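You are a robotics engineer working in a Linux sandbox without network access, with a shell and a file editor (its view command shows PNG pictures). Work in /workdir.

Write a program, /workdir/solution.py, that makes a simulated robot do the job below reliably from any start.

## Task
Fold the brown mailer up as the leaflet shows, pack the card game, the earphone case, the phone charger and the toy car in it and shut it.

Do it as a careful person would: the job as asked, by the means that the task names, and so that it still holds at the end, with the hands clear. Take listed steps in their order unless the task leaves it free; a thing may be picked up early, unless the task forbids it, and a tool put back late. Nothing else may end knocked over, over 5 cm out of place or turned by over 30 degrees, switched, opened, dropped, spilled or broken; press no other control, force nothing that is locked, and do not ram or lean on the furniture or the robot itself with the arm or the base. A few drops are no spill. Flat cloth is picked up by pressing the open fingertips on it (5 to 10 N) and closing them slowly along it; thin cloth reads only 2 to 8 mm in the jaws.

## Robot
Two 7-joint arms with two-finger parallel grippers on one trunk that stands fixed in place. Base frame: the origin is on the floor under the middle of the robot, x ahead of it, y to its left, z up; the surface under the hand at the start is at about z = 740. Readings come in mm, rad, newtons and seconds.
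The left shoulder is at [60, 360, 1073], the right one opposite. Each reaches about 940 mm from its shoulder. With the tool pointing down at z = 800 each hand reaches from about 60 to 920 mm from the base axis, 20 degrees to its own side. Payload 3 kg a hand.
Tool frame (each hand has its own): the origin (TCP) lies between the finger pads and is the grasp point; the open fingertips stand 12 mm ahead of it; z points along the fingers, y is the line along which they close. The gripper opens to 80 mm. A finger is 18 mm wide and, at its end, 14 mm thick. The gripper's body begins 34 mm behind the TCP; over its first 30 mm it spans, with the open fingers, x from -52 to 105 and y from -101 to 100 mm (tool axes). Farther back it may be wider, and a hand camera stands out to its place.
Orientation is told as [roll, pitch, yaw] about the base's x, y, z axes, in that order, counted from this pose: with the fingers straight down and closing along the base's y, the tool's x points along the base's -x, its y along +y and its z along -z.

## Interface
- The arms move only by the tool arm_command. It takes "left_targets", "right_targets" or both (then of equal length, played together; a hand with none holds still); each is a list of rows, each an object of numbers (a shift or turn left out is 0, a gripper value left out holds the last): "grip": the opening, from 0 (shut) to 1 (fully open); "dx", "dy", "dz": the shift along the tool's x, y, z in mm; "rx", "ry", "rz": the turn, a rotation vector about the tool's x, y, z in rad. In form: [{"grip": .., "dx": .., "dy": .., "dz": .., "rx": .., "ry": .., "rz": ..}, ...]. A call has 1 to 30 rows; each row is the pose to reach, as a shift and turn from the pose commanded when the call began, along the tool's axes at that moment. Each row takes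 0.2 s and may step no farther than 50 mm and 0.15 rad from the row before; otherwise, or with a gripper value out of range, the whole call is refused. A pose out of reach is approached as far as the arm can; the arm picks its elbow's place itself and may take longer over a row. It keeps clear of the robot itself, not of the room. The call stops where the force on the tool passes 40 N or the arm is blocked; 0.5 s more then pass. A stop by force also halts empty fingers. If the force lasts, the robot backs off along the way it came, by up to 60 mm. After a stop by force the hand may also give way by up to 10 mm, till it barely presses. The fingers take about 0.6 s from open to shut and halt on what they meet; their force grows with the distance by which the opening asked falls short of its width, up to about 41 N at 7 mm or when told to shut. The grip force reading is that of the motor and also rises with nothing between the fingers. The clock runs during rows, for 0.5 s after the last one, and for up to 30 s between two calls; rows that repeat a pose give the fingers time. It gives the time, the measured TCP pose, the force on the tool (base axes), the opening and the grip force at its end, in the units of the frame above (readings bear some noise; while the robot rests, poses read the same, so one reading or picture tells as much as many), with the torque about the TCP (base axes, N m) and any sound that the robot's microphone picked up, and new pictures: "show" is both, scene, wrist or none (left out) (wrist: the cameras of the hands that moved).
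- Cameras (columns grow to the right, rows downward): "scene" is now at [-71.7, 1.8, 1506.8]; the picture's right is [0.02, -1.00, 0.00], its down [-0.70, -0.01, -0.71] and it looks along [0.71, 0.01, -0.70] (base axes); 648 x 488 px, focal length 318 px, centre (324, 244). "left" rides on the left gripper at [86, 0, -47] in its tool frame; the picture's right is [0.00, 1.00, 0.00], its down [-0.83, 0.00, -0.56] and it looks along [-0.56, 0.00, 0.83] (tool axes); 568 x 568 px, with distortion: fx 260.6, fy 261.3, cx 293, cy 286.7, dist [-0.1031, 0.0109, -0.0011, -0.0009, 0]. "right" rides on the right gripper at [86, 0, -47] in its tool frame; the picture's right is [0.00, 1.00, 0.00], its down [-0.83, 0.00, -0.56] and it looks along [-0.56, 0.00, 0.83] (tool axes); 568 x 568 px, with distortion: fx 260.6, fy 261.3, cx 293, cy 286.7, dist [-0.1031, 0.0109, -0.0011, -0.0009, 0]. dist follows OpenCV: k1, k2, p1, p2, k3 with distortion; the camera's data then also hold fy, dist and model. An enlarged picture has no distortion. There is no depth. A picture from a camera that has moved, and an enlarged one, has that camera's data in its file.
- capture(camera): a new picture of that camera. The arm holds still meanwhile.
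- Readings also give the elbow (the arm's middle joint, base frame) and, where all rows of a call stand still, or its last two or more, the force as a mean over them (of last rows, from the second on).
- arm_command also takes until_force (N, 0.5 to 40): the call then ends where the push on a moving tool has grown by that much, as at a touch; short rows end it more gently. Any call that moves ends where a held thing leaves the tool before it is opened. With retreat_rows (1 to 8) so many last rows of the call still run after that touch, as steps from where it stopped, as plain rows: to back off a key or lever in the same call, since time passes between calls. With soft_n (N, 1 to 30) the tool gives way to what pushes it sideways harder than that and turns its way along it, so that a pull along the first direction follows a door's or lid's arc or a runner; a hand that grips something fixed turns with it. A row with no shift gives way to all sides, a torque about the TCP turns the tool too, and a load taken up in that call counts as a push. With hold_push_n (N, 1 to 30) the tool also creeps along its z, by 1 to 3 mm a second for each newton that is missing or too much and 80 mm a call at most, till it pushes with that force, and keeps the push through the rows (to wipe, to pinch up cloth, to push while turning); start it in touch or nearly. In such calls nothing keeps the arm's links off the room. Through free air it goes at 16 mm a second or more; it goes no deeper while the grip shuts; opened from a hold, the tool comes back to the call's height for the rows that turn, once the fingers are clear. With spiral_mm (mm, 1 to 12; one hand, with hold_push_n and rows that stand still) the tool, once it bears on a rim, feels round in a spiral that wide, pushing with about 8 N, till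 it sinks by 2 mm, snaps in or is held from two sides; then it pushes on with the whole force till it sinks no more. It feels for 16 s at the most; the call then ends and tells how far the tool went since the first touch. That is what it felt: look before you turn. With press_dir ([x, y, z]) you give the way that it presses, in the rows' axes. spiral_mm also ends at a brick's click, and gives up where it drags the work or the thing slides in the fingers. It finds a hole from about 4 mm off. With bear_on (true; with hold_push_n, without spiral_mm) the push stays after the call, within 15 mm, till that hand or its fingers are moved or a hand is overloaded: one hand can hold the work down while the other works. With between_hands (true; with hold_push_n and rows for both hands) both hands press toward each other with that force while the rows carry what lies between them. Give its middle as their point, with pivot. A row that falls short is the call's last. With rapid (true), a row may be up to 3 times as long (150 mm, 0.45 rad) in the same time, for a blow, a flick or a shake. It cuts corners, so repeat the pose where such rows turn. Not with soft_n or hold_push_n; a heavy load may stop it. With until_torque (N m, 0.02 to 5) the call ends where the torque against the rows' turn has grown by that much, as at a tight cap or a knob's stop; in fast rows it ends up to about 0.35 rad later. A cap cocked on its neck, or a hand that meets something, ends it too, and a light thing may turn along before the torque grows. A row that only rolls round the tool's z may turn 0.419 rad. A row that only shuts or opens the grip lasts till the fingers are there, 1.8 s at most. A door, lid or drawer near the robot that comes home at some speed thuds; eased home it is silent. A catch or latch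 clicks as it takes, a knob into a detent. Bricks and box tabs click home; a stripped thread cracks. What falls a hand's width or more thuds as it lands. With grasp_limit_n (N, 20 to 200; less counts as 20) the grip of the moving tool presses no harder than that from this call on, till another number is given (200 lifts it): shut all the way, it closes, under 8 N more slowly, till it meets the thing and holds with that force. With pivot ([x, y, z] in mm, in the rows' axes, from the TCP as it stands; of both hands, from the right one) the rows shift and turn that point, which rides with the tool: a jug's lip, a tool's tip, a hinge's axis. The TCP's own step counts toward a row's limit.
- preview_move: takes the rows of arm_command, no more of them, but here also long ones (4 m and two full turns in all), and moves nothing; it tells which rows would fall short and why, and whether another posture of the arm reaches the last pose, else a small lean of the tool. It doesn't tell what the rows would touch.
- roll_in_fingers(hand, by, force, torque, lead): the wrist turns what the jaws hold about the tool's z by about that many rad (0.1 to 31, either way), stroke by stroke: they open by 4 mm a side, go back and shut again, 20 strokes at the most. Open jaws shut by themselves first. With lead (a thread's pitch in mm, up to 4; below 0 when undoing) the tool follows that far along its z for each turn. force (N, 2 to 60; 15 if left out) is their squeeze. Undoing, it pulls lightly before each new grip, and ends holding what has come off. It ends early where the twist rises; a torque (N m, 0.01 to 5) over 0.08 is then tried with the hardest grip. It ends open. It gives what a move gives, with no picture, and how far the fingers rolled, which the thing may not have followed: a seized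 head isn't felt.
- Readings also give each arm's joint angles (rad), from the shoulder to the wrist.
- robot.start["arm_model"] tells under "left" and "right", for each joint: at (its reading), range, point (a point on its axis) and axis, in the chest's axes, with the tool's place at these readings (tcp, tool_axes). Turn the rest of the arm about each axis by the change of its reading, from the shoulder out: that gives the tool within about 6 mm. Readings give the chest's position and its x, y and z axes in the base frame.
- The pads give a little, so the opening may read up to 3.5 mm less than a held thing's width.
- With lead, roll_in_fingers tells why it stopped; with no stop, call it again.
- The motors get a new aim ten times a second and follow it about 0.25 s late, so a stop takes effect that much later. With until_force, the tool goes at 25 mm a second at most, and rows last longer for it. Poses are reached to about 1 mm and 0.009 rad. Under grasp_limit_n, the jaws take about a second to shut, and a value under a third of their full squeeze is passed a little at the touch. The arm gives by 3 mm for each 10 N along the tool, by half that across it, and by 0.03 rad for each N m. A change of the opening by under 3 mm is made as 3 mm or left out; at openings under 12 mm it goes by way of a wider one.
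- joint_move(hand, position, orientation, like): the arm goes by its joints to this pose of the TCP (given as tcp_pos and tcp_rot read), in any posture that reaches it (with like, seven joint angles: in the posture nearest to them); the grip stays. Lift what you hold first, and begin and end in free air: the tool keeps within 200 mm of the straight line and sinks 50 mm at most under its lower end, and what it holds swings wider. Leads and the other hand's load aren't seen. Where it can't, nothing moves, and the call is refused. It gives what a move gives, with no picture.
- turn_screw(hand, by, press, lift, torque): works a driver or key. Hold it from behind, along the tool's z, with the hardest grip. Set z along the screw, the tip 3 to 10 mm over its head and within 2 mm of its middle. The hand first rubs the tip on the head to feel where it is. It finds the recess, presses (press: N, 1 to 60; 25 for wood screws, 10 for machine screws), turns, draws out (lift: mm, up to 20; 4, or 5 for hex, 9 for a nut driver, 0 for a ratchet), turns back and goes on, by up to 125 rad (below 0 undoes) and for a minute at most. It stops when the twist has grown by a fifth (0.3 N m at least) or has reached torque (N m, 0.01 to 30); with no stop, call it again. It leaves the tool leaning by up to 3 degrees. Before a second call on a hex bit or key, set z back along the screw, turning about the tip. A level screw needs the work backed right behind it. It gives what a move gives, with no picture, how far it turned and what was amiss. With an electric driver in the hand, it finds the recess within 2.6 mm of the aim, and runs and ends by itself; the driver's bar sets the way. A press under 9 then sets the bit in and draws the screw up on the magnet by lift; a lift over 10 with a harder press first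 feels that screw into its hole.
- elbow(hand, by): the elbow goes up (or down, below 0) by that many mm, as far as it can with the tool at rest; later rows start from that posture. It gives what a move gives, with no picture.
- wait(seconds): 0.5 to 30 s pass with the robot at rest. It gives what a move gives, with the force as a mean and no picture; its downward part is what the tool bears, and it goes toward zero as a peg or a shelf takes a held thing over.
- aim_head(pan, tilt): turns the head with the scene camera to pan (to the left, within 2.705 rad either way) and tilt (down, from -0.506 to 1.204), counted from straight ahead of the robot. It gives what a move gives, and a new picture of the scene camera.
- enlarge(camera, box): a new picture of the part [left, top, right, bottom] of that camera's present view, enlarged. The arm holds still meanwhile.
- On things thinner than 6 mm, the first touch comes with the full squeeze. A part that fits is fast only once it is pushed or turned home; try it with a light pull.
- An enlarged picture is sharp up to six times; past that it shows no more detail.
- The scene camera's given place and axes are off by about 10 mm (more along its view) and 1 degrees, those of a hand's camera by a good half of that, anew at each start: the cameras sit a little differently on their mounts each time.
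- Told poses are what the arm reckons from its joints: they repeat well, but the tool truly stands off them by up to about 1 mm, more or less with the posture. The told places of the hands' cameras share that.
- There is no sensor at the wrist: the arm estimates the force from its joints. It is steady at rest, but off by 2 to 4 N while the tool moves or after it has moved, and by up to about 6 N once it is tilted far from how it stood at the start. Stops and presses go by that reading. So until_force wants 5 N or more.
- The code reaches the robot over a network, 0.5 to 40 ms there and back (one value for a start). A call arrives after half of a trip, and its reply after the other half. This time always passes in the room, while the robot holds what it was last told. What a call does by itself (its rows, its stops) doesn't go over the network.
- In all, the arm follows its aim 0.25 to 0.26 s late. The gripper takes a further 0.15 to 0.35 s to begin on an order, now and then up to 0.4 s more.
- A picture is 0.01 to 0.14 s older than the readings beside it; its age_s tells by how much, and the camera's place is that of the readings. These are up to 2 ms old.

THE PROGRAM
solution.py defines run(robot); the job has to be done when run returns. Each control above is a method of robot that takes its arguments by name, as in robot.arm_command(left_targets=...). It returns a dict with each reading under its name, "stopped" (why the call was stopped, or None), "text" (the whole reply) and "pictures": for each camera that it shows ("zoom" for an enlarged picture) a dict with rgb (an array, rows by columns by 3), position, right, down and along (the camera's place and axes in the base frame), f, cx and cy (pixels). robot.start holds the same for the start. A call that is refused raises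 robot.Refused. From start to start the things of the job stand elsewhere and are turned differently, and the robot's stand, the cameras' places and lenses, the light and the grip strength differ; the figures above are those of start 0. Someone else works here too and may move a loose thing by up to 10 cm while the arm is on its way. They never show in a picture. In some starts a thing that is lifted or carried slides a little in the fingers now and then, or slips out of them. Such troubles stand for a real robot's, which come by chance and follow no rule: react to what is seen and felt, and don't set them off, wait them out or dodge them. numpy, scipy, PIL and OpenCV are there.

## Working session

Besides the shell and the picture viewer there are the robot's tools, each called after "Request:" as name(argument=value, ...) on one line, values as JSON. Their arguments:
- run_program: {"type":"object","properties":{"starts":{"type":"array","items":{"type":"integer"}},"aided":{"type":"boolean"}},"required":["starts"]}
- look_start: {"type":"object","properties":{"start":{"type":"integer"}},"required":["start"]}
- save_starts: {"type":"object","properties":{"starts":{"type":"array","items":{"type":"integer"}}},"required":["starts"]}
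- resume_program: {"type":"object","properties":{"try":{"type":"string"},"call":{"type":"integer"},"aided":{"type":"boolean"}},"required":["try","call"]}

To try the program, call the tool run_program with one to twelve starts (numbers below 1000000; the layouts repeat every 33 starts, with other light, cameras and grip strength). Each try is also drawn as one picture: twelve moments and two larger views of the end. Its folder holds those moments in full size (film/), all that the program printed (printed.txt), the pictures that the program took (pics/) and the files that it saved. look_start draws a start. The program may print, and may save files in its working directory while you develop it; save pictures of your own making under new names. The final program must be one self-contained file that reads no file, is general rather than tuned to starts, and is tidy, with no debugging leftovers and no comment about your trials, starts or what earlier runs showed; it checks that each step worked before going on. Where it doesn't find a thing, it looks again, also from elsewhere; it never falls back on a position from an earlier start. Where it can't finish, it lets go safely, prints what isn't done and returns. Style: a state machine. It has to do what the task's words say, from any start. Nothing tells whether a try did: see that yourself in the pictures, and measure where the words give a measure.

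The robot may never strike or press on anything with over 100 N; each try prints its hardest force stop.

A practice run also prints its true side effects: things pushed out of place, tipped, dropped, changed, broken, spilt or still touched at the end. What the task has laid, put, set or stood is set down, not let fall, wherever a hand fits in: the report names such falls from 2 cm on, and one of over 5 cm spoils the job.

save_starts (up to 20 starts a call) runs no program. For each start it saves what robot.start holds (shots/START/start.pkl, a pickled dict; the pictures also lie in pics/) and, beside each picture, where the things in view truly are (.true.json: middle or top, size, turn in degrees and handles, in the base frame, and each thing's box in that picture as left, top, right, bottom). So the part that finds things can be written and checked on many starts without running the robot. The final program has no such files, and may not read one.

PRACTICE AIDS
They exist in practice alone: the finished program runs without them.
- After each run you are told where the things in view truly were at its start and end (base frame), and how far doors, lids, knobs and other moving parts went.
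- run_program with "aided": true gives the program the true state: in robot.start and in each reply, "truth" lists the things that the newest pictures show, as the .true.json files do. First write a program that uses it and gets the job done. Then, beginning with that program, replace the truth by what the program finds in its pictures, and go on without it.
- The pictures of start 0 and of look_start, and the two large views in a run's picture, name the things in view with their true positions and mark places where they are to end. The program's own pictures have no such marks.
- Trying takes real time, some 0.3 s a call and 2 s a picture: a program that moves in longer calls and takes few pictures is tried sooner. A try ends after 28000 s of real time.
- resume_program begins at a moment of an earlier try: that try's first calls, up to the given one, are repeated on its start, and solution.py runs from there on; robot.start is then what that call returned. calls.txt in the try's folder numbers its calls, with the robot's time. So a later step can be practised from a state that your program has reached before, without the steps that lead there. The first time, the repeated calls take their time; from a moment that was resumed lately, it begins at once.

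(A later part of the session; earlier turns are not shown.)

```bash
cd /workdir; cat lib.py; cat cho.py
```

```text
import numpy as np, cv2
from scipy.spatial.transform import Rotation as Rot
np.set_printoptions(precision=1,suppress=True,linewidth=200)
R0=np.diag([-1.,1,-1])
D=np.pi/180
def rpy2R(r): return Rot.from_euler('xyz',r).as_matrix()@R0
def R2rpy(R): return Rot.from_matrix(R@R0).as_euler('xyz')
def rv(v): return Rot.from_rotvec(v).as_matrix()
def Rz(a): return rv([0,0,a*D])
def Rx(a): return rv([a*D,0,0])
def Ry(a): return rv([0,a*D,0])
def V(*a): return np.array(a,float)
def logR(R): return Rot.from_matrix(R).as_rotvec()
HANDS=('left','right')
SH={'left outer wall':'Lo','left wall top':'Lt','left inner wall':'Li','right outer wall':'Ro','right wall top':'Rt','right inner wall':'Ri',
 'front wall':'F','back wall':'B','lid':'lid','tuck flap':'tuck','left front ear':'LFe','right front ear':'RFe','left back ear':'LBe','right back ear':'RBe','left lid wing':'Lw','right lid wing':'Rw'}
class Bot:
    def __init__(s,robot):
        s.r=robot; s.last=robot.start; s.p={}; s.R={}; s.g={}
        for h in HANDS: s.sync(h); s.g[h]=None
        s.o=V(0,0,740); s.M=np.eye(3); s.ang={}; s.n=0
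    def sync(s,h):
        s.p[h]=np.array(s.last[h+'_tcp_pos'],float); s.R[h]=rpy2R(s.last[h+'_tcp_rot'])
    def frame(s,x,y,yaw): s.o=V(x,y,740); s.M=Rz(yaw)
    def W(s,tip,R,off=(0,0,12)):
        """pose of tcp in base, for tool point off at tip (mailer frame)"""
        Rw=s.M@R
        return s.o+s.M@np.array(tip,float)-Rw@np.array(off,float),Rw
    def tip(s,h,off=(0,0,12)):
        p=np.array(s.last[h+'_tcp_pos']); R=rpy2R(s.last[h+'_tcp_rot'])
        return s.M.T@(p+R@np.array(off,float)-s.o)
    def F(s,h): return s.M.T@np.array(s.last[h+'_wrist_force'])
    def dense(s,h,way,step,turn):
        out=[]; p,R=s.p[h],s.R[h]; cnt=[]
        for w in way:
            d=np.linalg.norm(w[0]-p); a=np.linalg.norm(logR(R.T@w[1]))
            cnt.append(int(max(np.ceil(d/step-1e-6),np.ceil(a/turn-1e-6),1))); p,R=w[0],w[1]
        return cnt
    def run(s,ways,step=40,turn=.13,say=True,tag='',**kw):
        cn=[s.dense(h,w,step,turn) for h,w in ways.items()]
        cnt=np.max(cn,0); seq={}
        for h,way in ways.items():
            p,R=s.p[h],s.R[h]; seq[h]=[]
            for w,n in zip(way,cnt):
                r=logR(R.T@w[1])
                for i in range(1,n+1):
                    seq[h].append((p+(w[0]-p)*i/n,R@rv(r*i/n),w[2] if len(w)>2 else None))
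                p,R=w[0],w[1]
        N=int(sum(cnt)); k=0
        while k<N:
            m=min(30,N-k)
            for h in ways:
                for j in range(m):
                    if np.linalg.norm(logR(s.R[h].T@seq[h][k+j][1]))>2.9: m=j; break
            args={}
            for h in ways:
                rows=[]
                for p,R,g in seq[h][k:k+m]:
                    row=dict(zip(('dx','dy','dz','rx','ry','rz'),map(float,np.r_[s.R[h].T@(p-s.p[h]),logR(s.R[h].T@R)])))
                    if g is not None: row['grip']=float(np.clip(g/80,0,1)); s.g[h]=g
                    rows.append(row)
                args[h+'_targets']=rows
            s.last=r=s.r.arm_command(**args,**kw); k+=m
            bad=r['stopped'] is not None
            for h in ways:
                s.p[h],s.R[h]=seq[h][k-1][:2]
                e=np.linalg.norm(np.array(r[h+'_tcp_pos'])-s.p[h]); ea=np.linalg.norm(logR(s.R[h].T@rpy2R(r[h+'_tcp_rot'])))
                if bad or e>22 or ea>.1 or 'hold_push_n' in kw or 'soft_n' in kw:
                    if not bad and 'hold_push_n' not in kw and 'soft_n' not in kw: print('   OFF',h,round(e,1),round(ea,3))
                    s.sync(h)
            extra=[l for l in r['text'].split('\n') if l and not l.startswith(('left_','right_','time:','chest ','head ','left joints allow','right joints allow'))]
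            extra=[l.replace('the commanded pose now lies on the row\'s line, as far along as the tool got','').replace('the force on the tool changed by as much as was asked','touch')[:200] for l in extra]
            if extra: print('   TXT',extra)
            if bad: break
        if say: print(tag,'t=%.0f'%r['time'],*[f"{h[0]} tip{s.tip(h)} F{s.F(h)} g{r[h+'_finger_gap']}" for h in ways])
        return r
    def go(s,h,*way,**kw): return s.run({h:way},**kw)
    def to(s,h,tip,R,g=None,off=(0,0,12),**kw): return s.run({h:[s.W(tip,R,off)+(g,)]},**kw)
    def wait(s,t): s.last=s.r.wait(seconds=t)
    def truth(s,r,say=True,tag=''):
        a={}; pose=None
        for t in r.get('truth',[]):
            n=t['name']
            if n=='brown mailer': pose=t
            if n[13:] in SH: a[SH[n[13:]]]=t['now']
        s.ang.update(a); s.things={t['name']:t for t in r.get('truth',[])}
        if pose: s.pose=pose
        if say: print('  TRUTH',tag,(pose['centre'],pose['yaw'],pose['tilt']) if pose else None,' '.join(f'{k}={a[k]:.0f}' for k in SH.values() if k in a))
        return a
    def look(s,tag='',size=200,reframe=False,cam='scene',at=(0,40,40)):
        if cam=='scene':
            if not hasattr(s,'sc'): s.sc=s.r.capture(camera='scene')['pictures']['scene']
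            c=s.sc; d=s.o+s.M@np.array(at,float)-c['position']; z=d@c['along']
            u=c['cx']+c['f']*(d@c['right'])/z; v=c['cy']+c['f']*(d@c['down'])/z
            r=s.r.enlarge(camera='scene',box=[int(u-size/2),int(v-size*.375),int(u+size/2),int(v+size*.375)])
        else: r=s.r.capture(camera=cam)
        a=s.truth(r,tag=tag)
        if reframe: s.frame(s.pose['centre'][0],s.pose['centre'][1],s.pose['yaw'])
        return a
def T(yaw=0,lx=0,ly=0):
    """tool orientation in the mailer frame: yaw 0 = camera toward -x, closing along y; lean: body leans toward +x by lx, +y by ly (deg)"""
    return rv([-ly*D,lx*D,0])@Rz(yaw)@R0
def _move(s,step=40,turn=.13,**kw):
    ways={h:[(s.o+s.M@w[0],s.M@w[1],w[2]) for w in kw.pop(h)] for h in ('left','right') if h in kw}
    n=max(map(len,ways.values()))
    ways={h:w+[w[-1]]*(n-len(w)) for h,w in ways.items()}
    r=s.run(ways,step=step,turn=turn,say=False,**kw)
    if r['stopped'] and 'until_force' not in kw and getattr(s,'strict',True): s.see('STOP'); raise Halt()
    return r
def _dense(s,h,way,step,turn):
    st=np.resize(step,len(way)) if np.ndim(step) else [step]*len(way); p,R=s.p[h],s.R[h]; cnt=[]
    for w,t in zip(way,st):
        cnt.append(int(max(np.ceil(np.linalg.norm(w[0]-p)/t-1e-6),np.ceil(np.linalg.norm(logR(R.T@w[1]))/turn-1e-6),1))); p,R=w[0],w[1]
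    return cnt
def _see(s,tag,size=180,**kw):
    print(tag,'t=%.0f'%s.last['time'],*[f"{h[0]}{s.tip(h).round()} F{s.F(h).round()} g{s.last[h+'_finger_gap']:.0f}" for h in HANDS])
    s.look('',size=size)
def _locate(s):
    s.look('locate',reframe=True)
class Halt(Exception): pass
Bot.move=_move; Bot.dense=_dense; Bot.see=_see; Bot.locate=_locate
def run(robot):
    b=Bot(robot)
    try: main(b,robot)
    except Halt: print('halted')
import numpy as np
from scipy.spatial.transform import Rotation as Rot
D=np.pi/180
R0=np.diag([-1.,1,-1])
def rv(v): return Rot.from_rotvec(v).as_matrix()
def Rz(a): return rv([0,0,a*D])
def V(*a): return np.array(a,float)
def cs(a): return V(np.cos(a*D),np.sin(a*D))
def T(yaw=0,lx=0,ly=0): return rv([-ly*D,lx*D,0])@Rz(yaw)@R0
def P(at,R,gap=None,off=(0,0,12)): return (V(*at)-R@V(*off),R,gap)
UP=(-9,0,12); LOW=(9,0,12)
def front_arc(th,x=-70):
    c,s=cs(th); lam=np.interp(th,[100,170],[30,18]); R=T(90,0,-lam)
    if th<=60: return P((x,-56.5-58*c-1.5*s+8,1.5+58*s-1.5*c-13.9),R,0,UP)
    r=np.interp(th,[60,120,180],[42,46,47]); y,z=-56.5-r*c-1.5*s,1.5+r*s-1.5*c
    z+=max(0,18*np.sin((th+lam-180)*D))
    return P((x,y,z),R,0,UP)
def lid_tip(B,lid,tuck,r):
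    """point at r along back wall, lid and tuck flap, on their outer face"""
    p=V(56.5,1.5); a=0
    for L,da in ((58,B),(110,lid),(52.6,tuck)):
        a+=da; p=p+min(L,r)*cs(a); r-=L
        if r<=0: break
    return p+1.5*cs(a-90),a
def back_path(x=-62):
    way=[]
    for B in (0,3,7,12,17,22,27,33):
        (y,z),a=lid_tip(B,max(0,B-4)*.7,max(0,B-15)*.15,220.6)
        way.append(P((x,y-8,z-13.9),T(270,0,30),0,UP))
    for B,lid,tuck,r,lam in ((40,24,4,204,34),(48,28,4,200,42),(56,28,2,180,48),(64,25,0,150,50),(72,20,0,120,50),(82,12,0,85,48),(95,5,0,55,44),(108,0,0,46,40)):
        (y,z),a=lid_tip(B,lid,tuck,r); way.append(P((x,y,z),T(270,0,lam),0,UP))
    return way
def back_arc(th,x=-62,lam=40):
    (y,z),a=lid_tip(th,0,0,46)
    return P((x,y,z+max(0,18*np.sin((th+lam-180)*D))),T(270,0,lam),0,UP)
def lower(p,d): return (p[0]-V(0,0,d),p[1],p[2])
def fold_front(b):
    Rh=T(270,0,25); R=T(90,0,-30); x=-70; h=lambda z:P((50,21,z),Rh,50,LOW)
    b.move(left=[h(50),h(9)],right=[P((x,-128,60),R,0,UP),P((x,-126,10),R,0,UP)])
    b.move(left=[h(5),h(-4)],right=[P((x,-122,-8),R,0,UP),P((x,-112,-21),R,0,UP)],step=[16,6])
    b.move(right=[P((x,-106.5,-21),R,0,UP)]+[front_arc(a) for a in (0,10,20,30,40,50,60,75,90)],step=12); b.see('F90')
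    b.move(right=[front_arc(a) for a in (105,120,135,150,160,168,174,178)],step=12); b.see('F180')
    b.move(right=[front_arc(a) for a in (170,150,130,110,90,70)]+[P((x,-110,75),R,0,UP)],step=20)
    b.move(left=[h(20),P((0,120,70),Rh)],step=[10,40]); b.see('F rel')
def fold_back(b):
    Rh=T(90,0,-22); R=T(270,0,30); x=-62; h=lambda y,z:P((45,y,z),Rh,50,LOW)
    b.move(right=[h(-40,85),h(-8,80),h(-8,30),h(-30,9)],left=[P((x,200,70),R,0,UP),P((x,260,60),R,0,UP),P((x,290,50),R,0,UP),P((x,289,10),R,0,UP)])
    b.move(right=[h(-30,5),h(-30,-4)],left=[P((x,285,-8),R,0,UP),P((x,275,-21),R,0,UP)],step=[16,6])
    way=back_path()
    b.move(left=[P((x,269,-21),R,0,UP)]+way[:8],step=20); b.see('B33')
    b.move(left=way[8:12],step=20); b.see('B64')
    b.move(left=way[12:],step=20); b.see('B108')
    b.move(left=[back_arc(a) for a in (120,135,150,160,168,174,178)],step=12); b.see('B180')
    b.move(left=[back_arc(a) for a in (170,150,130)]+[back_arc(110,lam=48),P((x,65,35),T(270,0,58),0,UP)],step=20); b.see('back')
    b.move(left=[P((x,130,35),T(270,0,58),0,UP),P((x,215,60),T(270,0,45),0,UP)],step=30)
    b.move(right=[h(-25,20),h(-8,30),h(-15,85)],step=[10,30,30]); b.see('B rel')
```

```bash
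cd /workdir; cat sur.py; cat sb.py; cat t1.py; cat exp/e15.py exp/e14.py
```

```text
"""Own MuJoCo stand-in: hinged blank + two compliant floating hands, same calls as the robot."""
import numpy as np, mujoco, cv2, pickle
from scipy.spatial.transform import Rotation as Rot
D=np.pi/180
R0=np.diag([-1.,1,-1])
def mir(P,sx=1,sy=1): return [(x*sx,y*sy) for x,y in P]
def box(x0,x1,y0,y1): return [(x0,y0),(x1,y0),(x1,y1),(x0,y1)]
EAR=[(90,59),(143,59),(143,97),(118,111),(90,113)]
WING=[(82,117),(96,121),(110,131),(122,146),(131,165),(131,201),(82,218)]
TUCK=[(-77,224.4),(77,224.4),(77,257),(71,271),(57,277),(-57,277),(-71,271),(-77,257)]
# name: parent, polygon, pivot, axis, hinge length
PAN={'F':('base',box(-90,90,-114.5,-56.5),(0,-56.5),(-1,0),180),'B':('base',box(-90,90,56.5,114.4),(0,56.5),(1,0),180),
     'lid':('B',box(-82,82,114.4,224.4),(0,114.4),(1,0),164),'tuck':('lid',TUCK,(0,224.4),(1,0),154)}
for n,s in (('L',-1),('R',1)):
    PAN[n+'Fe']=('F',mir(EAR,s,-1),(90*s,-86),(0,-s),54); PAN[n+'Be']=('B',mir(EAR,s,1),(90*s,86),(0,-s),54)
    PAN[n+'o']=('base',mir(box(93.3,151.3,-57.5,57.5),s),(93.3*s,0),(0,-s),113)
    PAN[n+'t']=(n+'o',mir(box(151.3,158.3,-54.5,54.5),s),(151.3*s,0),(0,-s),110)
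    PAN[n+'i']=(n+'t',mir([(158.3,-54.3),(214.2,-51),(214.2,51),(158.3,54.3)],s),(158.3*s,0),(0,-s),110)
    PAN[n+'w']=('lid',mir(WING,s),(82*s,167),(0,-s),101)
ITEMS={'card game':((45,68,17),.06,'.1 .6 .2'),'earphone case':((58,44,20),.05,'.15 .15 .15'),'phone charger':((64,36,20),.05,'.95 .95 .95'),'toy car':((70,30,19),.04,'.8 .1 .1')}
def f(a): return ' '.join('%.6g'%v for v in np.ravel(a))
def xml(P):
    A=[]; t=1.4
    def panel(n):
        poly=box(-93,93,-56.5,56.5) if n=='base' else PAN[n][1]
        A.append(f'<mesh name="{n}" vertex="{f([(x/1e3,y/1e3,z/1e3) for x,y in poly for z in (-t,t)])}"/>')
        pp=np.array(poly)/1e3; lo,hi=pp.min(0),pp.max(0)
        isbox=len(poly)==4 and n[1:]!='i'
        g=f'type="box" pos="{f([*(lo+hi)/2,0])}" size="{f([*(hi-lo)/2,t/1e3])}"' if isbox else f'type="mesh" mesh="{n}"'
        s=f'<geom name="{n}" {g} density="{P["dens"]}" friction="{P["mu"]}" rgba=".8 .6 .35 1"/>'
        if n!='base':
            _,_,pv,ax,L=PAN[n]; k=P['k']*L/180
            s+=f'<joint name="{n}" pos="{f([pv[0]/1e3,pv[1]/1e3,0])}" axis="{f([*ax,0])}" stiffness="{k}" damping="{k*.03}" frictionloss="{k*P["band"]*D}" armature="2e-5" range="{P["neg"]} 179" solreffriction=".004 1" solimpfriction=".999 .9999 .001" solreflimit=".004 1"/>'
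        return s+''.join(f'<body name="{c}">{panel(c)}</body>' for c in PAN if PAN[c][0]==n)
    x,y,w=P['pose']
    B=f'<body name="base" pos="{x/1e3} {y/1e3} .7415" euler="0 0 {w}"><freejoint/>{panel("base")}</body>'
    for sg,nm in ((1,'p'),(-1,'m')):
        A.append(f'<mesh name="fu{nm}" vertex="{f([(x*w_/1e3,sg*y/1e3,z/1e3) for x in (-1,1) for y,z,w_ in ((2,-6,9),(14,-6,9),(26,-26,10.5),(26,-34,10.5),(11,-34,10.5),(11,-26,10.5))])}"/>')
    A.append(f'<mesh name="palm" vertex="{f([(x*a/1e3,y*b/1e3,z/1e3) for x in (-1,1) for y in (-1,1) for a,b,z in ((13,94,-34),(20,101,-45),(22,100,-90),(20,90,-110))])}"/>')
    E=''; ACT=''
    for h in ('left','right'):
        fing=''
        for sg,nm in ((1,'p'),(-1,'m')):
            fing+=f'''<body name="{h}{nm}" gravcomp="1"><joint name="{h}{nm}" type="slide" axis="0 {sg} 0" range="0 .04" damping="60" armature=".5"/>
            <geom name="{h}.pad{nm}" type="box" pos="0 {sg*.004} .0028" size=".0086 .004 .009" mass=".01" friction="{P['mup']}" rgba=".15 .15 .15 1"/>
            <geom name="{h}.tip{nm}" type="box" pos="0 {sg*.011} .003" size=".009 .003 .009" mass=".01" friction="{P['muf']}"/>
            <geom name="{h}.fing{nm}" type="mesh" mesh="fu{nm}" mass=".01" friction="{P['muf']}"/></body>'''
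        B+=f'''<body name="{h}T" mocap="true"/><body name="{h}" gravcomp="1"><freejoint name="{h}"/><inertial pos="0 0 0" mass="2" diaginertia=".022 .022 .022"/>
        <geom name="{h}.palm" type="mesh" mesh="palm" friction="{P['muf']}"/><geom name="{h}.flange" type="cylinder" pos="0 0 -.1" size=".032 .012"/>
        <geom name="{h}.wrist" type="cylinder" pos="0 0 -.19" size=".046 .078"/><geom name="{h}.box" type="box" pos="-.042 0 -.065" size=".011 .016 .02" rgba=".2 .2 .2 1"/>
        <geom name="{h}.cam" type="box" pos=".095 0 -.065" euler="0 -34 0" size=".013 .021 .013" rgba=".2 .2 .2 1"/><geom name="{h}.stalk" type="capsule" fromto=".03 0 -.095 .085 0 -.072" size=".005" rgba=".2 .2 .2 1"/>
        <geom name="{h}.pilot" type="capsule" fromto="-.03 -.03 -.135 -.065 -.065 -.128" size=".018"/>{fing}</body>'''
        E+=f'<weld body1="{h}T" body2="{h}" solref="-700 -60" solimp=".5 .5 .001"/><joint joint1="{h}p" joint2="{h}m" solref=".004 1" solimp=".99 .99 .001"/>'
        ACT+=f'<position name="{h}" joint="{h}p" kp="40000" forcerange="-{2*P["grip"]} {2*P["grip"]}"/>'
    for n in 'LR':
        for j in 'oti': E+=f'<joint name="{n}{j}" joint1="{n}{j}" polycoef="1.5708 0 0 0 0" active="false" solref=".004 1" solimp=".99 .99 .001"/>'
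    for n,(sz,m,c) in ITEMS.items():
        if n in P['items']:
            x,y,z,w=P['items'][n]
            B+=f'<body name="{n}" pos="{x/1e3} {y/1e3} {z/1e3}" euler="0 0 {w}"><freejoint/><geom name="{n}" type="box" size="{f(np.array(sz)/2e3)}" mass="{m}" friction=".6" rgba="{c} 1"/></body>'
    e=P['edge']/1e3
    return f'''<mujoco><option timestep=".001" integrator="implicitfast" cone="elliptic" impratio="10" noslip_iterations="{P['noslip']}"/>
    <default><geom solref=".004 1" solimp=".98 .999 .0005" rgba=".9 .9 .9 1" friction=".5"/></default><asset>{''.join(A)}</asset>
    <worldbody><geom name="table" type="box" pos="{e+.4} .3 .725" size=".4 .8 .015" friction="{P['mu']}" rgba=".5 .56 .56 1"/>{B}</worldbody><equality>{E}</equality><actuator>{ACT}</actuator></mujoco>'''
DEF=dict(pose=(600,150,0),edge=420,k=.18,band=8,keep=.556,mu=.55,muf=1.1,mup=.7,dens=180,neg=-179,grip=41,items={},noslip=2)
class Sim:
    class Refused(Exception): pass
    def __init__(s,**kw):
        s.P=dict(DEF,**kw); s.m=m=mujoco.MjModel.from_xml_string(xml(s.P)); s.d=d=mujoco.MjData(m)
        s.adr=np.array([m.joint(n).qposadr[0] for n in PAN]); s.cmd={}; s.aim={}; s.g={}
        for h,y in (('left',300),('right',-250)):
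            s.cmd[h]=(np.array([560.,y,1050]),R0.copy()); s.aim[h]=[s.cmd[h][0].copy(),Rot.from_matrix(R0)]; s.g[h]=80
            a=m.joint(h).qposadr[0]; d.qpos[a:a+3]=s.cmd[h][0]/1e3; d.qpos[a+3:a+7]=np.roll(s.aim[h][1].as_quat(),1)
            for k in 'pm': d.qpos[m.joint(h+k).qposadr[0]]=.04
        s.frames=[]; s.every=0; s.view=dict(az=-60,el=25,dist=520); s.touch={}; s.peak={h:0 for h in s.cmd}; s.latched=set(); s.track=[]
        s.tick(s.cmd,10); s.start=s.read(None)
    def place(s,h,p,R):
        s.cmd[h]=(p.copy(),R.copy()); s.aim[h]=[p.copy(),Rot.from_matrix(R)]; a=s.m.joint(h).qposadr[0]
        s.d.qpos[a:a+3]=p/1e3; s.d.qpos[a+3:a+7]=np.roll(s.aim[h][1].as_quat(),1); s.tick(s.cmd,1)
    def setang(s,**a):
        for n,v in a.items():
            j=s.m.joint(n).qposadr[0]; s.d.qpos[j]=v*D; s.m.qpos_spring[j]=v*D
    def ang(s): return {n:s.d.qpos[a]/D for n,a in zip(PAN,s.adr)}
    def pose(s,n='base'):
        b=s.d.body(n); R=b.xmat.reshape(3,3); return b.xpos*1e3,R
    def force(s,h):
        F=np.zeros(3); c6=np.zeros(6); m,d=s.m,s.d; root=m.body(h).id
        for i in range(d.ncon):
            c=d.contact[i]; r1,r2=m.body_rootid[m.geom_bodyid[c.geom1]],m.body_rootid[m.geom_bodyid[c.geom2]]
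            if (r1==root)==(r2==root): continue
            mujoco.mj_contactForce(m,d,i,c6); v=c.frame.reshape(3,3).T@c6[:3]; F+=v if r2==root else -v
            a,b=m.geom(c.geom1).name,m.geom(c.geom2).name
            if r2==root: a,b=b,a
            if a.split('.')[1][:3] not in ('pad','tip','fin') or '.' in b: s.touch[a+'>'+b]=max(s.touch.get(a+'>'+b,0),c6[0])
        return F
    def tick(s,goal,n=1,sense=False):
        m,d=s.m,s.d
        for _ in range(n):
            for i,h in enumerate(('left','right')):
                a=s.aim[h]; a[0]+=(goal[h][0]-a[0])*.1
                if _==0 or True: a[1]=a[1]*Rot.from_rotvec((a[1].inv()*Rot.from_matrix(goal[h][1])).as_rotvec()*.1)
                d.mocap_pos[i]=a[0]/1e3; d.mocap_quat[i]=np.roll(a[1].as_quat(),1)
                d.ctrl[i]+=np.clip((s.g[h]-(7 if s.g[h]==0 else 0))/2e3-d.ctrl[i],-.0007,.0007) if d.time>0 else .04
            mujoco.mj_step(m,d,10)
            th=d.qpos[s.adr]/D; c=m.qpos_spring[s.adr]/D; kp=s.P['keep']
            up=np.minimum(th-33,np.maximum((th-27)*kp,0)); dn=np.maximum(th+33,np.minimum((th+27)*kp,0))
            m.qpos_spring[s.adr]=np.minimum(np.maximum(c,np.minimum(np.maximum(up,np.where(c>=0,(th-27)*kp,-1e9)),th-27)),np.maximum(np.minimum(dn,np.where(c<=0,(th+27)*kp,1e9)),th+27))*D
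            A=dict(zip(PAN,th))
            for k in 'LR':
                if k not in s.latched and A[k+'o']>84 and A[k+'o']+A[k+'t']+A[k+'i']>265:
                    s.latched.add(k)
                    for j in 'oti': d.eq_active[m.equality(k+j).id]=1
            if s.every and round(d.time*100)%round(s.every*100)==0: s.snap('%.1f'%d.time)
    def read(s,stopped):
        r={'stopped':stopped,'text':'','time':s.d.time,'pictures':{}}
        for h in s.cmd:
            p,R=s.pose(h); r[h+'_tcp_pos']=p.round(1); r[h+'_tcp_rot']=Rot.from_matrix(R@R0).as_euler('xyz').round(3)
            r[h+'_wrist_force']=s.force(h).round(1); r[h+'_finger_gap']=round(2e3*s.d.qpos[s.m.joint(h+'p').qposadr[0]],1)
        return r
    def arm_command(s,left_targets=None,right_targets=None,until_force=None,show=None,grasp_limit_n=None,**kw):
        rows={h:t for h,t in (('left',left_targets),('right',right_targets)) if t}; n=len(next(iter(rows.values())))
        assert n<=30; base=dict(s.cmd); stopped=None; F0={h:s.force(h) for h in rows}
        if grasp_limit_n:
            for h in rows: s.m.actuator_forcerange[s.m.actuator(h).id]=np.array([-2,2])*min(grasp_limit_n,s.P['grip'])
        for k in range(n):
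            prev=dict(s.cmd); new=dict(s.cmd); sub=4
            for h in rows:
                w=rows[h][k]; p,R=base[h]
                new[h]=(p+R@[w.get(a,0) for a in ('dx','dy','dz')],R@Rot.from_rotvec([w.get(a,0) for a in ('rx','ry','rz')]).as_matrix())
                dist=np.linalg.norm(new[h][0]-prev[h][0])
                assert dist<=50.01 and Rot.from_matrix(prev[h][1].T@new[h][1]).magnitude()<=.1501,(h,k)
                if 'grip' in w:
                    if dist<.01: sub=max(sub,int(abs(w['grip']*80-s.g[h])/7)+2)
                    s.g[h]=w['grip']*80
                if until_force: sub=max(sub,int(dist/25/.05))
            s.track.append((s.d.time,new))
            for j in range(1,sub+1):
                for u in range(5):
                    fr=(j-1+(u+1)/5)/sub
                    if u in (0,2): s.cmd={h:(prev[h][0]+(new[h][0]-prev[h][0])*fr,prev[h][1]@Rot.from_rotvec(Rot.from_matrix(prev[h][1].T@new[h][1]).as_rotvec()*fr).as_matrix()) for h in new}
                    s.tick(s.cmd)
                for h in s.cmd:
                    F=s.force(h); s.peak[h]=max(s.peak[h],np.linalg.norm(F))
                    if np.linalg.norm(F)>40: stopped='force'
                    if until_force and h in rows and np.linalg.norm(F-F0[h])>until_force: stopped='touch'
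                if stopped: break
            if stopped:
                s.cmd={h:(s.pose(h)[0].copy(),s.pose(h)[1].copy()) if h in rows else s.cmd[h] for h in s.cmd}; break
            s.cmd=new
        s.tick(s.cmd,50); return s.read(stopped)
    def wait(s,seconds): s.tick(s.cmd,int(seconds*100)); return s.read(None)
    def image(s,az,el,dist,at=(0,30,50),size=(400,300),fov=.42):
        p,R=s.pose(); w=np.arctan2(R[1,0],R[0,0]); M=Rot.from_euler('z',w).as_matrix()
        c=(np.array([p[0],p[1],740])+M@np.array(at,float))/1e3; u=M@[np.cos(el*D)*np.cos(az*D),np.cos(el*D)*np.sin(az*D),np.sin(el*D)]
        o=c+u*dist*3/1e3; rt=np.cross([0,0,1],u); rt/=np.linalg.norm(rt); up=np.cross(u,rt); W,H=size
        X,Y=np.meshgrid(np.linspace(-1,1,W)*fov/3,np.linspace(1,-1,H)*fov/3*H/W)
        v=X[...,None]*rt+Y[...,None]*up-u; gid=np.full((H,W),-1); ds=np.full((H,W),1e9); nm=np.zeros((H,W,3))
        for g,(pts,eq) in enumerate(s.hulls()):
            Rg=s.d.geom_xmat[g].reshape(3,3); q=pts@Rg.T+s.d.geom_xpos[g]-o; z=-q@u
            cx=(q@rt/z/(fov/3)+1)/2*W; cy=H/2-q@up/z/(fov/3)*W/2
            sl=(slice(max(0,int(cy.min())-1),max(0,int(cy.max())+2)),slice(max(0,int(cx.min())-1),max(0,int(cx.max())+2))) if g else (slice(None),slice(None))
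            vv=v[sl]
            if not vv.size: continue
            N=eq[:,:3]@Rg.T; den=vv@N.T; t=-(N@(o-s.d.geom_xpos[g])+eq[:,3])/np.where(abs(den)<1e-12,1e-12,den)
            tin=np.where(den<0,t,-1e9); k=tin.argmax(-1); tin=tin.max(-1); ok=(tin<np.where(den>0,t,1e9).min(-1))&(tin<ds[sl])
            ds[sl][ok]=tin[ok]; gid[sl][ok]=g; nm[sl][ok]=N[k[ok]]
        gid=gid.ravel()
        L=u*.6+up*.7+rt*.3; sh=.45+.55*np.abs(nm.reshape(-1,3)@(L/np.linalg.norm(L)))
        im=np.where(gid[:,None]>=0,s.m.geom_rgba[gid][:,:3]*sh[:,None],.25).reshape(H,W,3); g=gid.reshape(H,W)
        im[:-1,:-1][(g[:-1,:-1]!=g[1:,:-1])|(g[:-1,:-1]!=g[:-1,1:])]*=.45
        return np.ascontiguousarray((im[...,::-1]*255).astype(np.uint8))
    def hulls(s):
        if not hasattr(s,'H'):
            from scipy.spatial import ConvexHull
            s.H=[]; m=s.m; A=np.linspace(0,2*np.pi,12,endpoint=False)
                z=m.geom_size[g]; t=m.geom_type[g]
                if t==7: i=m.geom_dataid[g]; P=m.mesh_vert[m.mesh_vertadr[i]:m.mesh_vertadr[i]+m.mesh_vertnum[i]].astype(float)
                elif t==6: P=np.array([[a,b,c] for a in (-1,1) for b in (-1,1) for c in (-1,1)])*z
                else: P=np.array([[z[0]*np.cos(a),z[0]*np.sin(a),c*(z[1]+(z[0]*.7 if t==3 else 0))] for a in A for c in (-1,1)])
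                s.H.append((P,np.unique(ConvexHull(P).equations.round(6),axis=0)))
        return s.H
    def snap(s,tag='',**kw):
        im=s.image(**dict(s.view,**kw)); cv2.putText(im,str(tag),(3,14),0,.45,(0,255,255)); s.frames.append(im)
    def film(s,cols=4,out='/workdir/pics/m.png'):
        fr=s.frames+[s.frames[0]*0]*(-len(s.frames)%cols)
        cv2.imwrite(out,np.vstack([np.hstack(fr[i:i+cols]) for i in range(0,len(fr),cols)]))
    def state(s): return pickle.dumps((s.d.qpos.copy(),s.d.qvel.copy(),s.d.ctrl.copy(),s.d.time,s.m.qpos_spring.copy(),s.d.eq_active.copy(),s.cmd,s.aim,s.g,s.latched))
    def restore(s,b):
        s.d.qpos[:],s.d.qvel[:],s.d.ctrl[:],s.d.time,s.m.qpos_spring[:],s.d.eq_active[:],s.cmd,s.aim,s.g,s.latched=pickle.loads(b)
        s.tick(s.cmd,1); s.start=s.read(None)
    def truth(s):
        p,R=s.pose(); a=s.ang()
        return dict(x=p[0],y=p[1],z=p[2],yaw=np.arctan2(R[1,0],R[0,0])/D,tilt=np.arccos(min(1,R[2,2]))/D,ang=a)
"""Bot for the stand-in"""
import time,sys; from sur import *; from lib import Bot,rpy2R,logR
import numpy as np
class SB(Bot):
    quiet=False; err=np.zeros(3)
    def move(s,step=40,turn=.13,**kw):
        ways={h:[(s.o+s.M@w[0],s.M@w[1],w[2]) for w in kw.pop(h)] for h in ('left','right') if h in kw}
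        n=max(map(len,ways.values()))
        ways={h:w+[w[-1]]*(n-len(w)) for h,w in ways.items()}
        r=s.run(ways,step=step,turn=turn,say=False,**kw)
        if r['stopped']=='force': s.stops+=1; s.quiet or print('   STOP')
        return r
    def dense(s,h,way,step,turn):
        st=np.resize(step,len(way)) if np.ndim(step) else [step]*len(way); p,R=s.p[h],s.R[h]; cnt=[]
        for w,t in zip(way,st):
            cnt.append(int(max(np.ceil(np.linalg.norm(w[0]-p)/t-1e-6),np.ceil(np.linalg.norm(logR(R.T@w[1]))/turn-1e-6),1))); p,R=w[0],w[1]
        return cnt
    stops=0
    def locate(s):
        q=s.r.truth(); s.frame(q['x']+s.err[0],q['y']+s.err[1],q['yaw']+s.err[2]); s.ang=q['ang']
    def see(s,tag,**kw):
        q=s.r.truth(); r=s.r; s.ang=q['ang']; s.log=getattr(s,'log',{}); s.log[tag]=q
        if s.quiet: return
        d=s.M.T@(np.array([q['x'],q['y'],q['z']])-s.o)
        print('%-8s t%.0f d(%.0f %.0f %.0f) yaw%.0f tilt%.0f'%(tag,r.d.time,*d,q['yaw'],q['tilt']),' '.join('%s=%.0f'%kv for kv in q['ang'].items() if abs(kv[1])>2.5),'| pk %.0f %.0f'%tuple(r.peak.values()),*['%s:%.0f'%(k.replace('left','L').replace('right','R'),v) for k,v in r.touch.items()],*r.latched)
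        r.touch={}; r.peak={h:0 for h in r.peak}; r.snap(tag,**kw)
from sb import *; import cho
s=Sim(pose=(455,150,0)); b=SB(s); b.locate(); s.view=dict(az=195,el=15,dist=520,at=(0,60,70))
cho.fold_front(b); cho.fold_back(b); s.film(4); open('st1.pkl','wb').write(s.state())
def main(b,robot):
    b.frame(453,149,0)
    Rh=T(270,0,25); R=T(90,0,-30); x=-70; h=lambda z:P((50,21,z),Rh,50,LOW)
    b.move(left=[P((20,110,70),Rh),h(50),h(9)],right=[P((x,-128,70),R,0,UP),P((x,-128,60),R,0,UP),P((x,-126,10),R,0,UP)])
    b.move(left=[h(5),h(-5)],right=[P((x,-122,-8),R,0,UP),P((x,-112,-21),R,0,UP)],step=[16,6]); b.see('hold')
    b.move(right=[P((x,-106.5,-21),R,0,UP)]+[front_arc(a) for a in (0,10,20,30,40,50,60,75,90)],step=12); b.see('F90')
    for A in ((105,120,135),(150,),(160,),(170,),(178,)):
        b.move(right=[front_arc(a) for a in A],step=10); b.see(A[-1])
    b.move(right=[front_arc(a) for a in (170,150,130,110,90,70)],step=20); b.see('rel')
    b.move(right=[front_arc(a) for a in (90,110,130,150,160,170,178)],step=12); b.wait(6); b.see('again')
    b.move(right=[front_arc(a) for a in (170,150,130,110,90,70)],step=20); b.see('rel')
def drag(b,x,y,w,step=14):
    x0,y0,w0=b.pose['centre'][0],b.pose['centre'][1],b.pose['yaw']
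    a=(90-(w0+w)/2)*D; u=V(np.cos(a),np.sin(a),0)*125+0
    if abs(np.sin(a))>.9: u=u*.85
    def at(f,z):
        o=V(x0+(x-x0)*f,y0+(y-y0)*f,740+z); M=Rz(w0+(w-w0)*f); out={}
        for h,s in (('left',1),('right',-1)):
            R=T(0,0,20*s); out[h]=(o+M@(s*u+V(20,25,0))-R@V(0,14*s,12),R,0)
        return out
    def go(l,**kw): b.run({h:[p[h] for p in l] for h in HANDS},**kw)
    go([at(0,50),at(0,9)],say=False,step=48)
    go([at(0,.5)],step=5,say=False)
    go([at(f,.5) for f in np.linspace(0,1,5)[1:]],step=step)
    go([at(1,30)],step=20,say=False)
    b.look('drag',size=260,reframe=True)
def run(robot):
    b=Bot(robot); b.truth(robot.start,say=False); b.frame(*b.pose['centre'][:2],3.3)
    for k in range(3):
        drag(b,451,150,0)
        if abs(b.pose['centre'][0]-451)<5 and abs(b.pose['yaw'])<3: break
    P,H='right','left'; x=-57; off=(9,0,12)
    def c(th,press=0):
        t=th*D; lam=min(30,180-th); R=T(270,0,-lam); e=14
        if th<=60: y,z=-56.5-58*np.cos(t)-1.5*np.sin(t)+e*.5,1.5+58*np.sin(t)-1.5*np.cos(t)-e*.866
        else: r=44+(th-60)/20; y,z=-56.5-r*np.cos(t)-1.5*np.sin(t),1.5+r*np.sin(t)-1.5*np.cos(t)+max(0,th-120)/20
        return b.W((x,y,z-press),R,off)
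    R=T(270,0,-30); Rh=T(270,0,20)
    b.run({H:[b.W((30,40,40),Rh)+(70,),b.W((30,40,14),Rh)],P:[b.W((x,-125,50),R,off),b.W((x,-122,10),R,off)]},say=False)
    b.run({H:[b.W((30,40,-1),Rh)],P:[b.W((x,-119,-15),R,off)]},step=7)
    b.go(P,b.W((x,-108,-15),R,off),*[c(a) for a in range(0,121,10)],step=12)
    b.look(120)
    b.go(H,b.W((30,44,25),Rh),b.W((30,160,70),Rh),step=25)
    for w in (0,5,15):
        b.go(P,*[c(a) for a in (130,140,150,160,168,174,180)],c(180,5),step=8)
        if w: b.wait(w)
        b.look(180)
        b.go(P,*[c(a) for a in (175,160,140,120,100,80)],say=False)
        b.look('rel',reframe=True)
        b.go(P,*[c(a) for a in (95,110,120)],say=False)
```

```bash
cd /workdir; ls runs/025_start3 runs/025_start3/*/ ; cat runs/025_start3/printed.txt; cat shots/3/pics/000_scene.true.json | head -c 5000; ls pics | head -80
```

```text
runs/025_start3:
calls.txt
film
film.png
pics
printed.txt
solution.py

runs/025_start3/film/:
00_0s.png
01_8s.png
02_8s.png
03_13s.png
04_19s.png
05_19s.png
06_19s.png
07_24s.png
08_31s.png
09_38s.png
10_38s.png
11_39s.png

runs/025_start3/pics/:
014_zoom.json
014_zoom.png
018_scene.json
018_scene.png
019_zoom.json
019_zoom.png
021_zoom.json
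021_zoom.png
023_zoom.json
023_zoom.png
026_zoom.json
026_zoom.png
028_zoom.json
028_zoom.png
030_zoom.json
030_zoom.png
032_zoom.json
032_zoom.png
034_zoom.json
034_zoom.png
039_zoom.json
039_zoom.png
041_zoom.json
041_zoom.png
hold t=19 l[50. 12.  6.] F[-5. -1. 24.] g50 r[ -70. -120.  -25.] F[-0.  0.  0.] g0
  TRUTH  ([453.0, 149.0, 741.0], 0.0, 0) Lo=-0 Lt=-0 Ro=0 Rt=-0 Ri=0 F=0 B=0 LFe=0 RFe=0 RBe=0
F90 t=21 l[50. 13.  6.] F[-5. -0. 25.] g50 r[-70. -68.  42.] F[-2. -5. -0.] g0
  TRUTH  ([453.0, 150.0, 741.0], 0.0, 0) Lo=-0 Lt=-0 Ro=0 Rt=-0 Ri=0 F=86 B=0 LFe=0 RFe=0 RBe=0
135 t=23 l[50. 13.  6.] F[-4. -1. 23.] g50 r[-70. -34.  34.] F[-2. -2.  1.] g0
  TRUTH  ([453.0, 150.0, 741.0], 0.0, 0) Lo=-0 Lt=-0 Li=-0 Ro=0 Rt=-0 F=131 B=0 LFe=0 RFe=0 RBe=0
150 t=24 l[50. 13.  6.] F[-4. -1. 24.] g50 r[-70. -28.  28.] F[ -3. -10.  10.] g0
  TRUTH  ([453.0, 151.0, 741.0], 0.0, 0) Lo=-0 Lt=-0 Li=-0 Ro=-0 Rt=-0 F=142 B=0 LFe=-13 RFe=-13 RBe=0
160 t=25 l[51. 13.  6.] F[-3. -1. 23.] g50 r[-70. -25.  24.] F[ -4. -10.  15.] g0
  TRUTH  ([454.0, 151.0, 741.0], 0.0, 0) Lo=-0 Lt=-0 Li=-0 Ro=-0 Rt=-0 F=148 B=0 LFe=-28 RFe=-28 RBe=0
170 t=26 l[51. 13.  6.] F[-3. -0. 23.] g50 r[-70. -21.  19.] F[-5. -8. 16.] g0
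  TRUTH  ([454.0, 151.0, 741.0], -1.0, 0) Lo=-0 Lt=-0 Li=-0 Ro=-0 Rt=-0 F=156 B=0 LFe=-57 RFe=-57 RBe=0
178 t=26 l[51. 14.  6.] F[-3.  0. 23.] g50 r[-69. -20.  16.] F[ -5. -10.  22.] g0
  TRUTH  ([454.0, 151.0, 741.0], -1.0, 0) Lo=-0 Lt=-0 Ro=-0 Rt=-0 F=159 B=0 LFe=-66 RFe=-72 LBe=0 RBe=0
rel t=28 l[51. 14.  6.] F[-3. -0. 24.] g50 r[-70. -81.  38.] F[-1.  0.  0.] g0
  TRUTH  ([454.0, 151.0, 741.0], -1.0, 0) Lo=-0 Lt=-0 Ro=-0 Rt=-0 Ri=0 F=84 B=0 LFe=-32 RFe=-34 RBe=0
again t=38 l[51. 14.  6.] F[-1.  2. 24.] g50 r[-69. -20.  16.] F[-3. -9. 21.] g0
  TRUTH  ([454.0, 152.0, 741.0], -1.0, 0) Lo=-0 Lt=-0 Li=-0 Ro=-0 Rt=-0 F=159 B=0 LFe=-66 RFe=-73 RBe=0
rel t=39 l[51. 14.  6.] F[-2.  3. 24.] g50 r[-70. -80.  37.] F[-1.  1.  0.] g0
  TRUTH  ([454.0, 152.0, 741.0], -1.0, 0) Lo=-0 Lt=-0 Ro=-0 Rt=-0 Ri=0 F=94 B=0 LFe=-36 RFe=-41 RBe=0
{"time_s": 0.0, "things": [{"name": "brown mailer", "centre": [608.0, 56.0, 741.0], "size": [186.0, 113.0, 3.0], "yaw": 3.0, "tilt": 0, "foot_top_z": [740.0, 743.0], "box": [261, 223, 301, 271]}, {"name": "card game", "centre": [704.0, -373.0, 753.0], "size": [45.0, 68.0, 17.0], "yaw": -151.0, "tilt": 0, "foot_top_z": [745.0, 762.0], "box": [394, 206, 418, 224]}, {"name": "brown mailer inside", "top": [608.0, 60.0, 743.0], "size": [142.0, 86.0], "yaw": 3.0}, {"name": "earphone case", "centre": [769.0, -326.0, 755.0], "size": [58.0, 44.0, 20.0], "yaw": -60.0, "tilt": 0, "foot_top_z": [745.0, 765.0], "box": [379, 195, 398, 209]}, {"name": "phone charger", "centre": [717.0, -245.0, 755.0], "size": [64.0, 36.0, 20.0], "yaw": -66.0, "tilt": 0, "foot_top_z": [745.0, 765.0], "box": [358, 208, 378, 221]}, {"name": "toy car", "centre": [646.0, -288.0, 754.0], "size": [70.0, 30.0, 19.0], "yaw": -50.0, "tilt": 0, "foot_top_z": [745.0, 764.0], "box": [376, 220,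 395, 236]}, {"name": "brown mailer back wall", "centre": [603.0, 142.0, 741.0], "moves": "turns", "axis": [1.0, 0.06, 0.0], "pivot": [605.0, 113.0, 741.0], "now": -0.0, "shut_open": [90.0, 0.0], "box": [243, 227, 263, 273]}, {"name": "brown mailer lid", "centre": [598.0, 225.0, 741.0], "moves": "turns", "axis": [1.0, 0.06, 0.0], "pivot": [601.0, 171.0, 741.0], "now": -0.0, "shut_open": [90.0, 0.0], "box": [205, 230, 244, 275]}, {"name": "brown mailer left back ear", "centre": [488.0, 133.0, 741.0], "handles": [[469.0, 128.0, 741.0]], "moves": "turns", "axis": [-0.06, 1.0, 0.0], "pivot": [513.0, 137.0, 741.0], "now": 0.0, "shut_open": [90.0, 0.0], "box": [244, 270, 262, 287]}, {"name": "brown mailer right back ear", "centre": [718.0, 147.0, 741.0], "handles": [[737.0, 144.0, 741.0]], "moves": "turns", "axis": [0.06, -1.0, 0.0], "pivot": [693.0, 148.0, 741.0], "now": 0.0, "shut_open": [90.0, 0.0], "box": [244, 216, 261, 228]}, {"name": "brown mailer left outer wall", "centre": [486.0, 49.0, 741.0], "moves": "turns", "axis": [-0.06, 1.0, 0.0], "pivot": [515.0, 51.0, 741.0], "now": -0.0, "shut_open": [90.0, 0.0], "box": [262, 267, 303, 288]}, {"name": "brown mailer right outer wall", "centre": [730.0, 64.0, 741.0], "moves": "turns", "axis": [0.06, -1.0, 0.0], "pivot": [701.0, 62.0, 741.0], "now": -0.0, "shut_open": [90.0, 0.0], "box": [261, 211, 296, 226]}, {"name": "brown mailer front wall", "centre": [613.0, -29.0, 741.0], "moves": "turns", "axis": [-1.0, -0.06, 0.0], "pivot": [611.0, 0.0, 741.0], "now": 0.0, "shut_open": [90.0, 0.0], "box": [295, 222, 320, 266]}, {"name": "brown mailer left lid wing", "centre": [495.0, 220.0, 741.0], "handles": [[474.0, 231.0, 741.0]], "moves": "turns", "axis": [-0.06, 1.0, 0.0], "pivot": [516.0, 219.0, 741.0], "now": 0.0, "shut_open": [90.0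, 0.0], "box": [207, 270, 242, 288]}, {"name": "brown mailer right lid wing", "centre": [701.0, 233.0, 741.0], "handles": [[720.0, 245.0, 741.0]], "moves": "turns", "axis": [0.06, -1.0, 0.0], "pivot": [680.0, 229.0, 741.0], "now": 0.0, "shut_open": [90.0, 0.0], "box": [212, 221, 243, 233]}, {"name": "brown mailer left wall top", "centre": [453.0, 47.0, 741.0], "moves": "turns", "axis": [-0.06, 1.0, 0.0], "pivot": [457.0, 47.0, 741.0], "now": -0.0, "shut_open": [90.0, 0.0], "box": [264, 283, 302, 289]}]}leaf.png
m.png
mont.png
```

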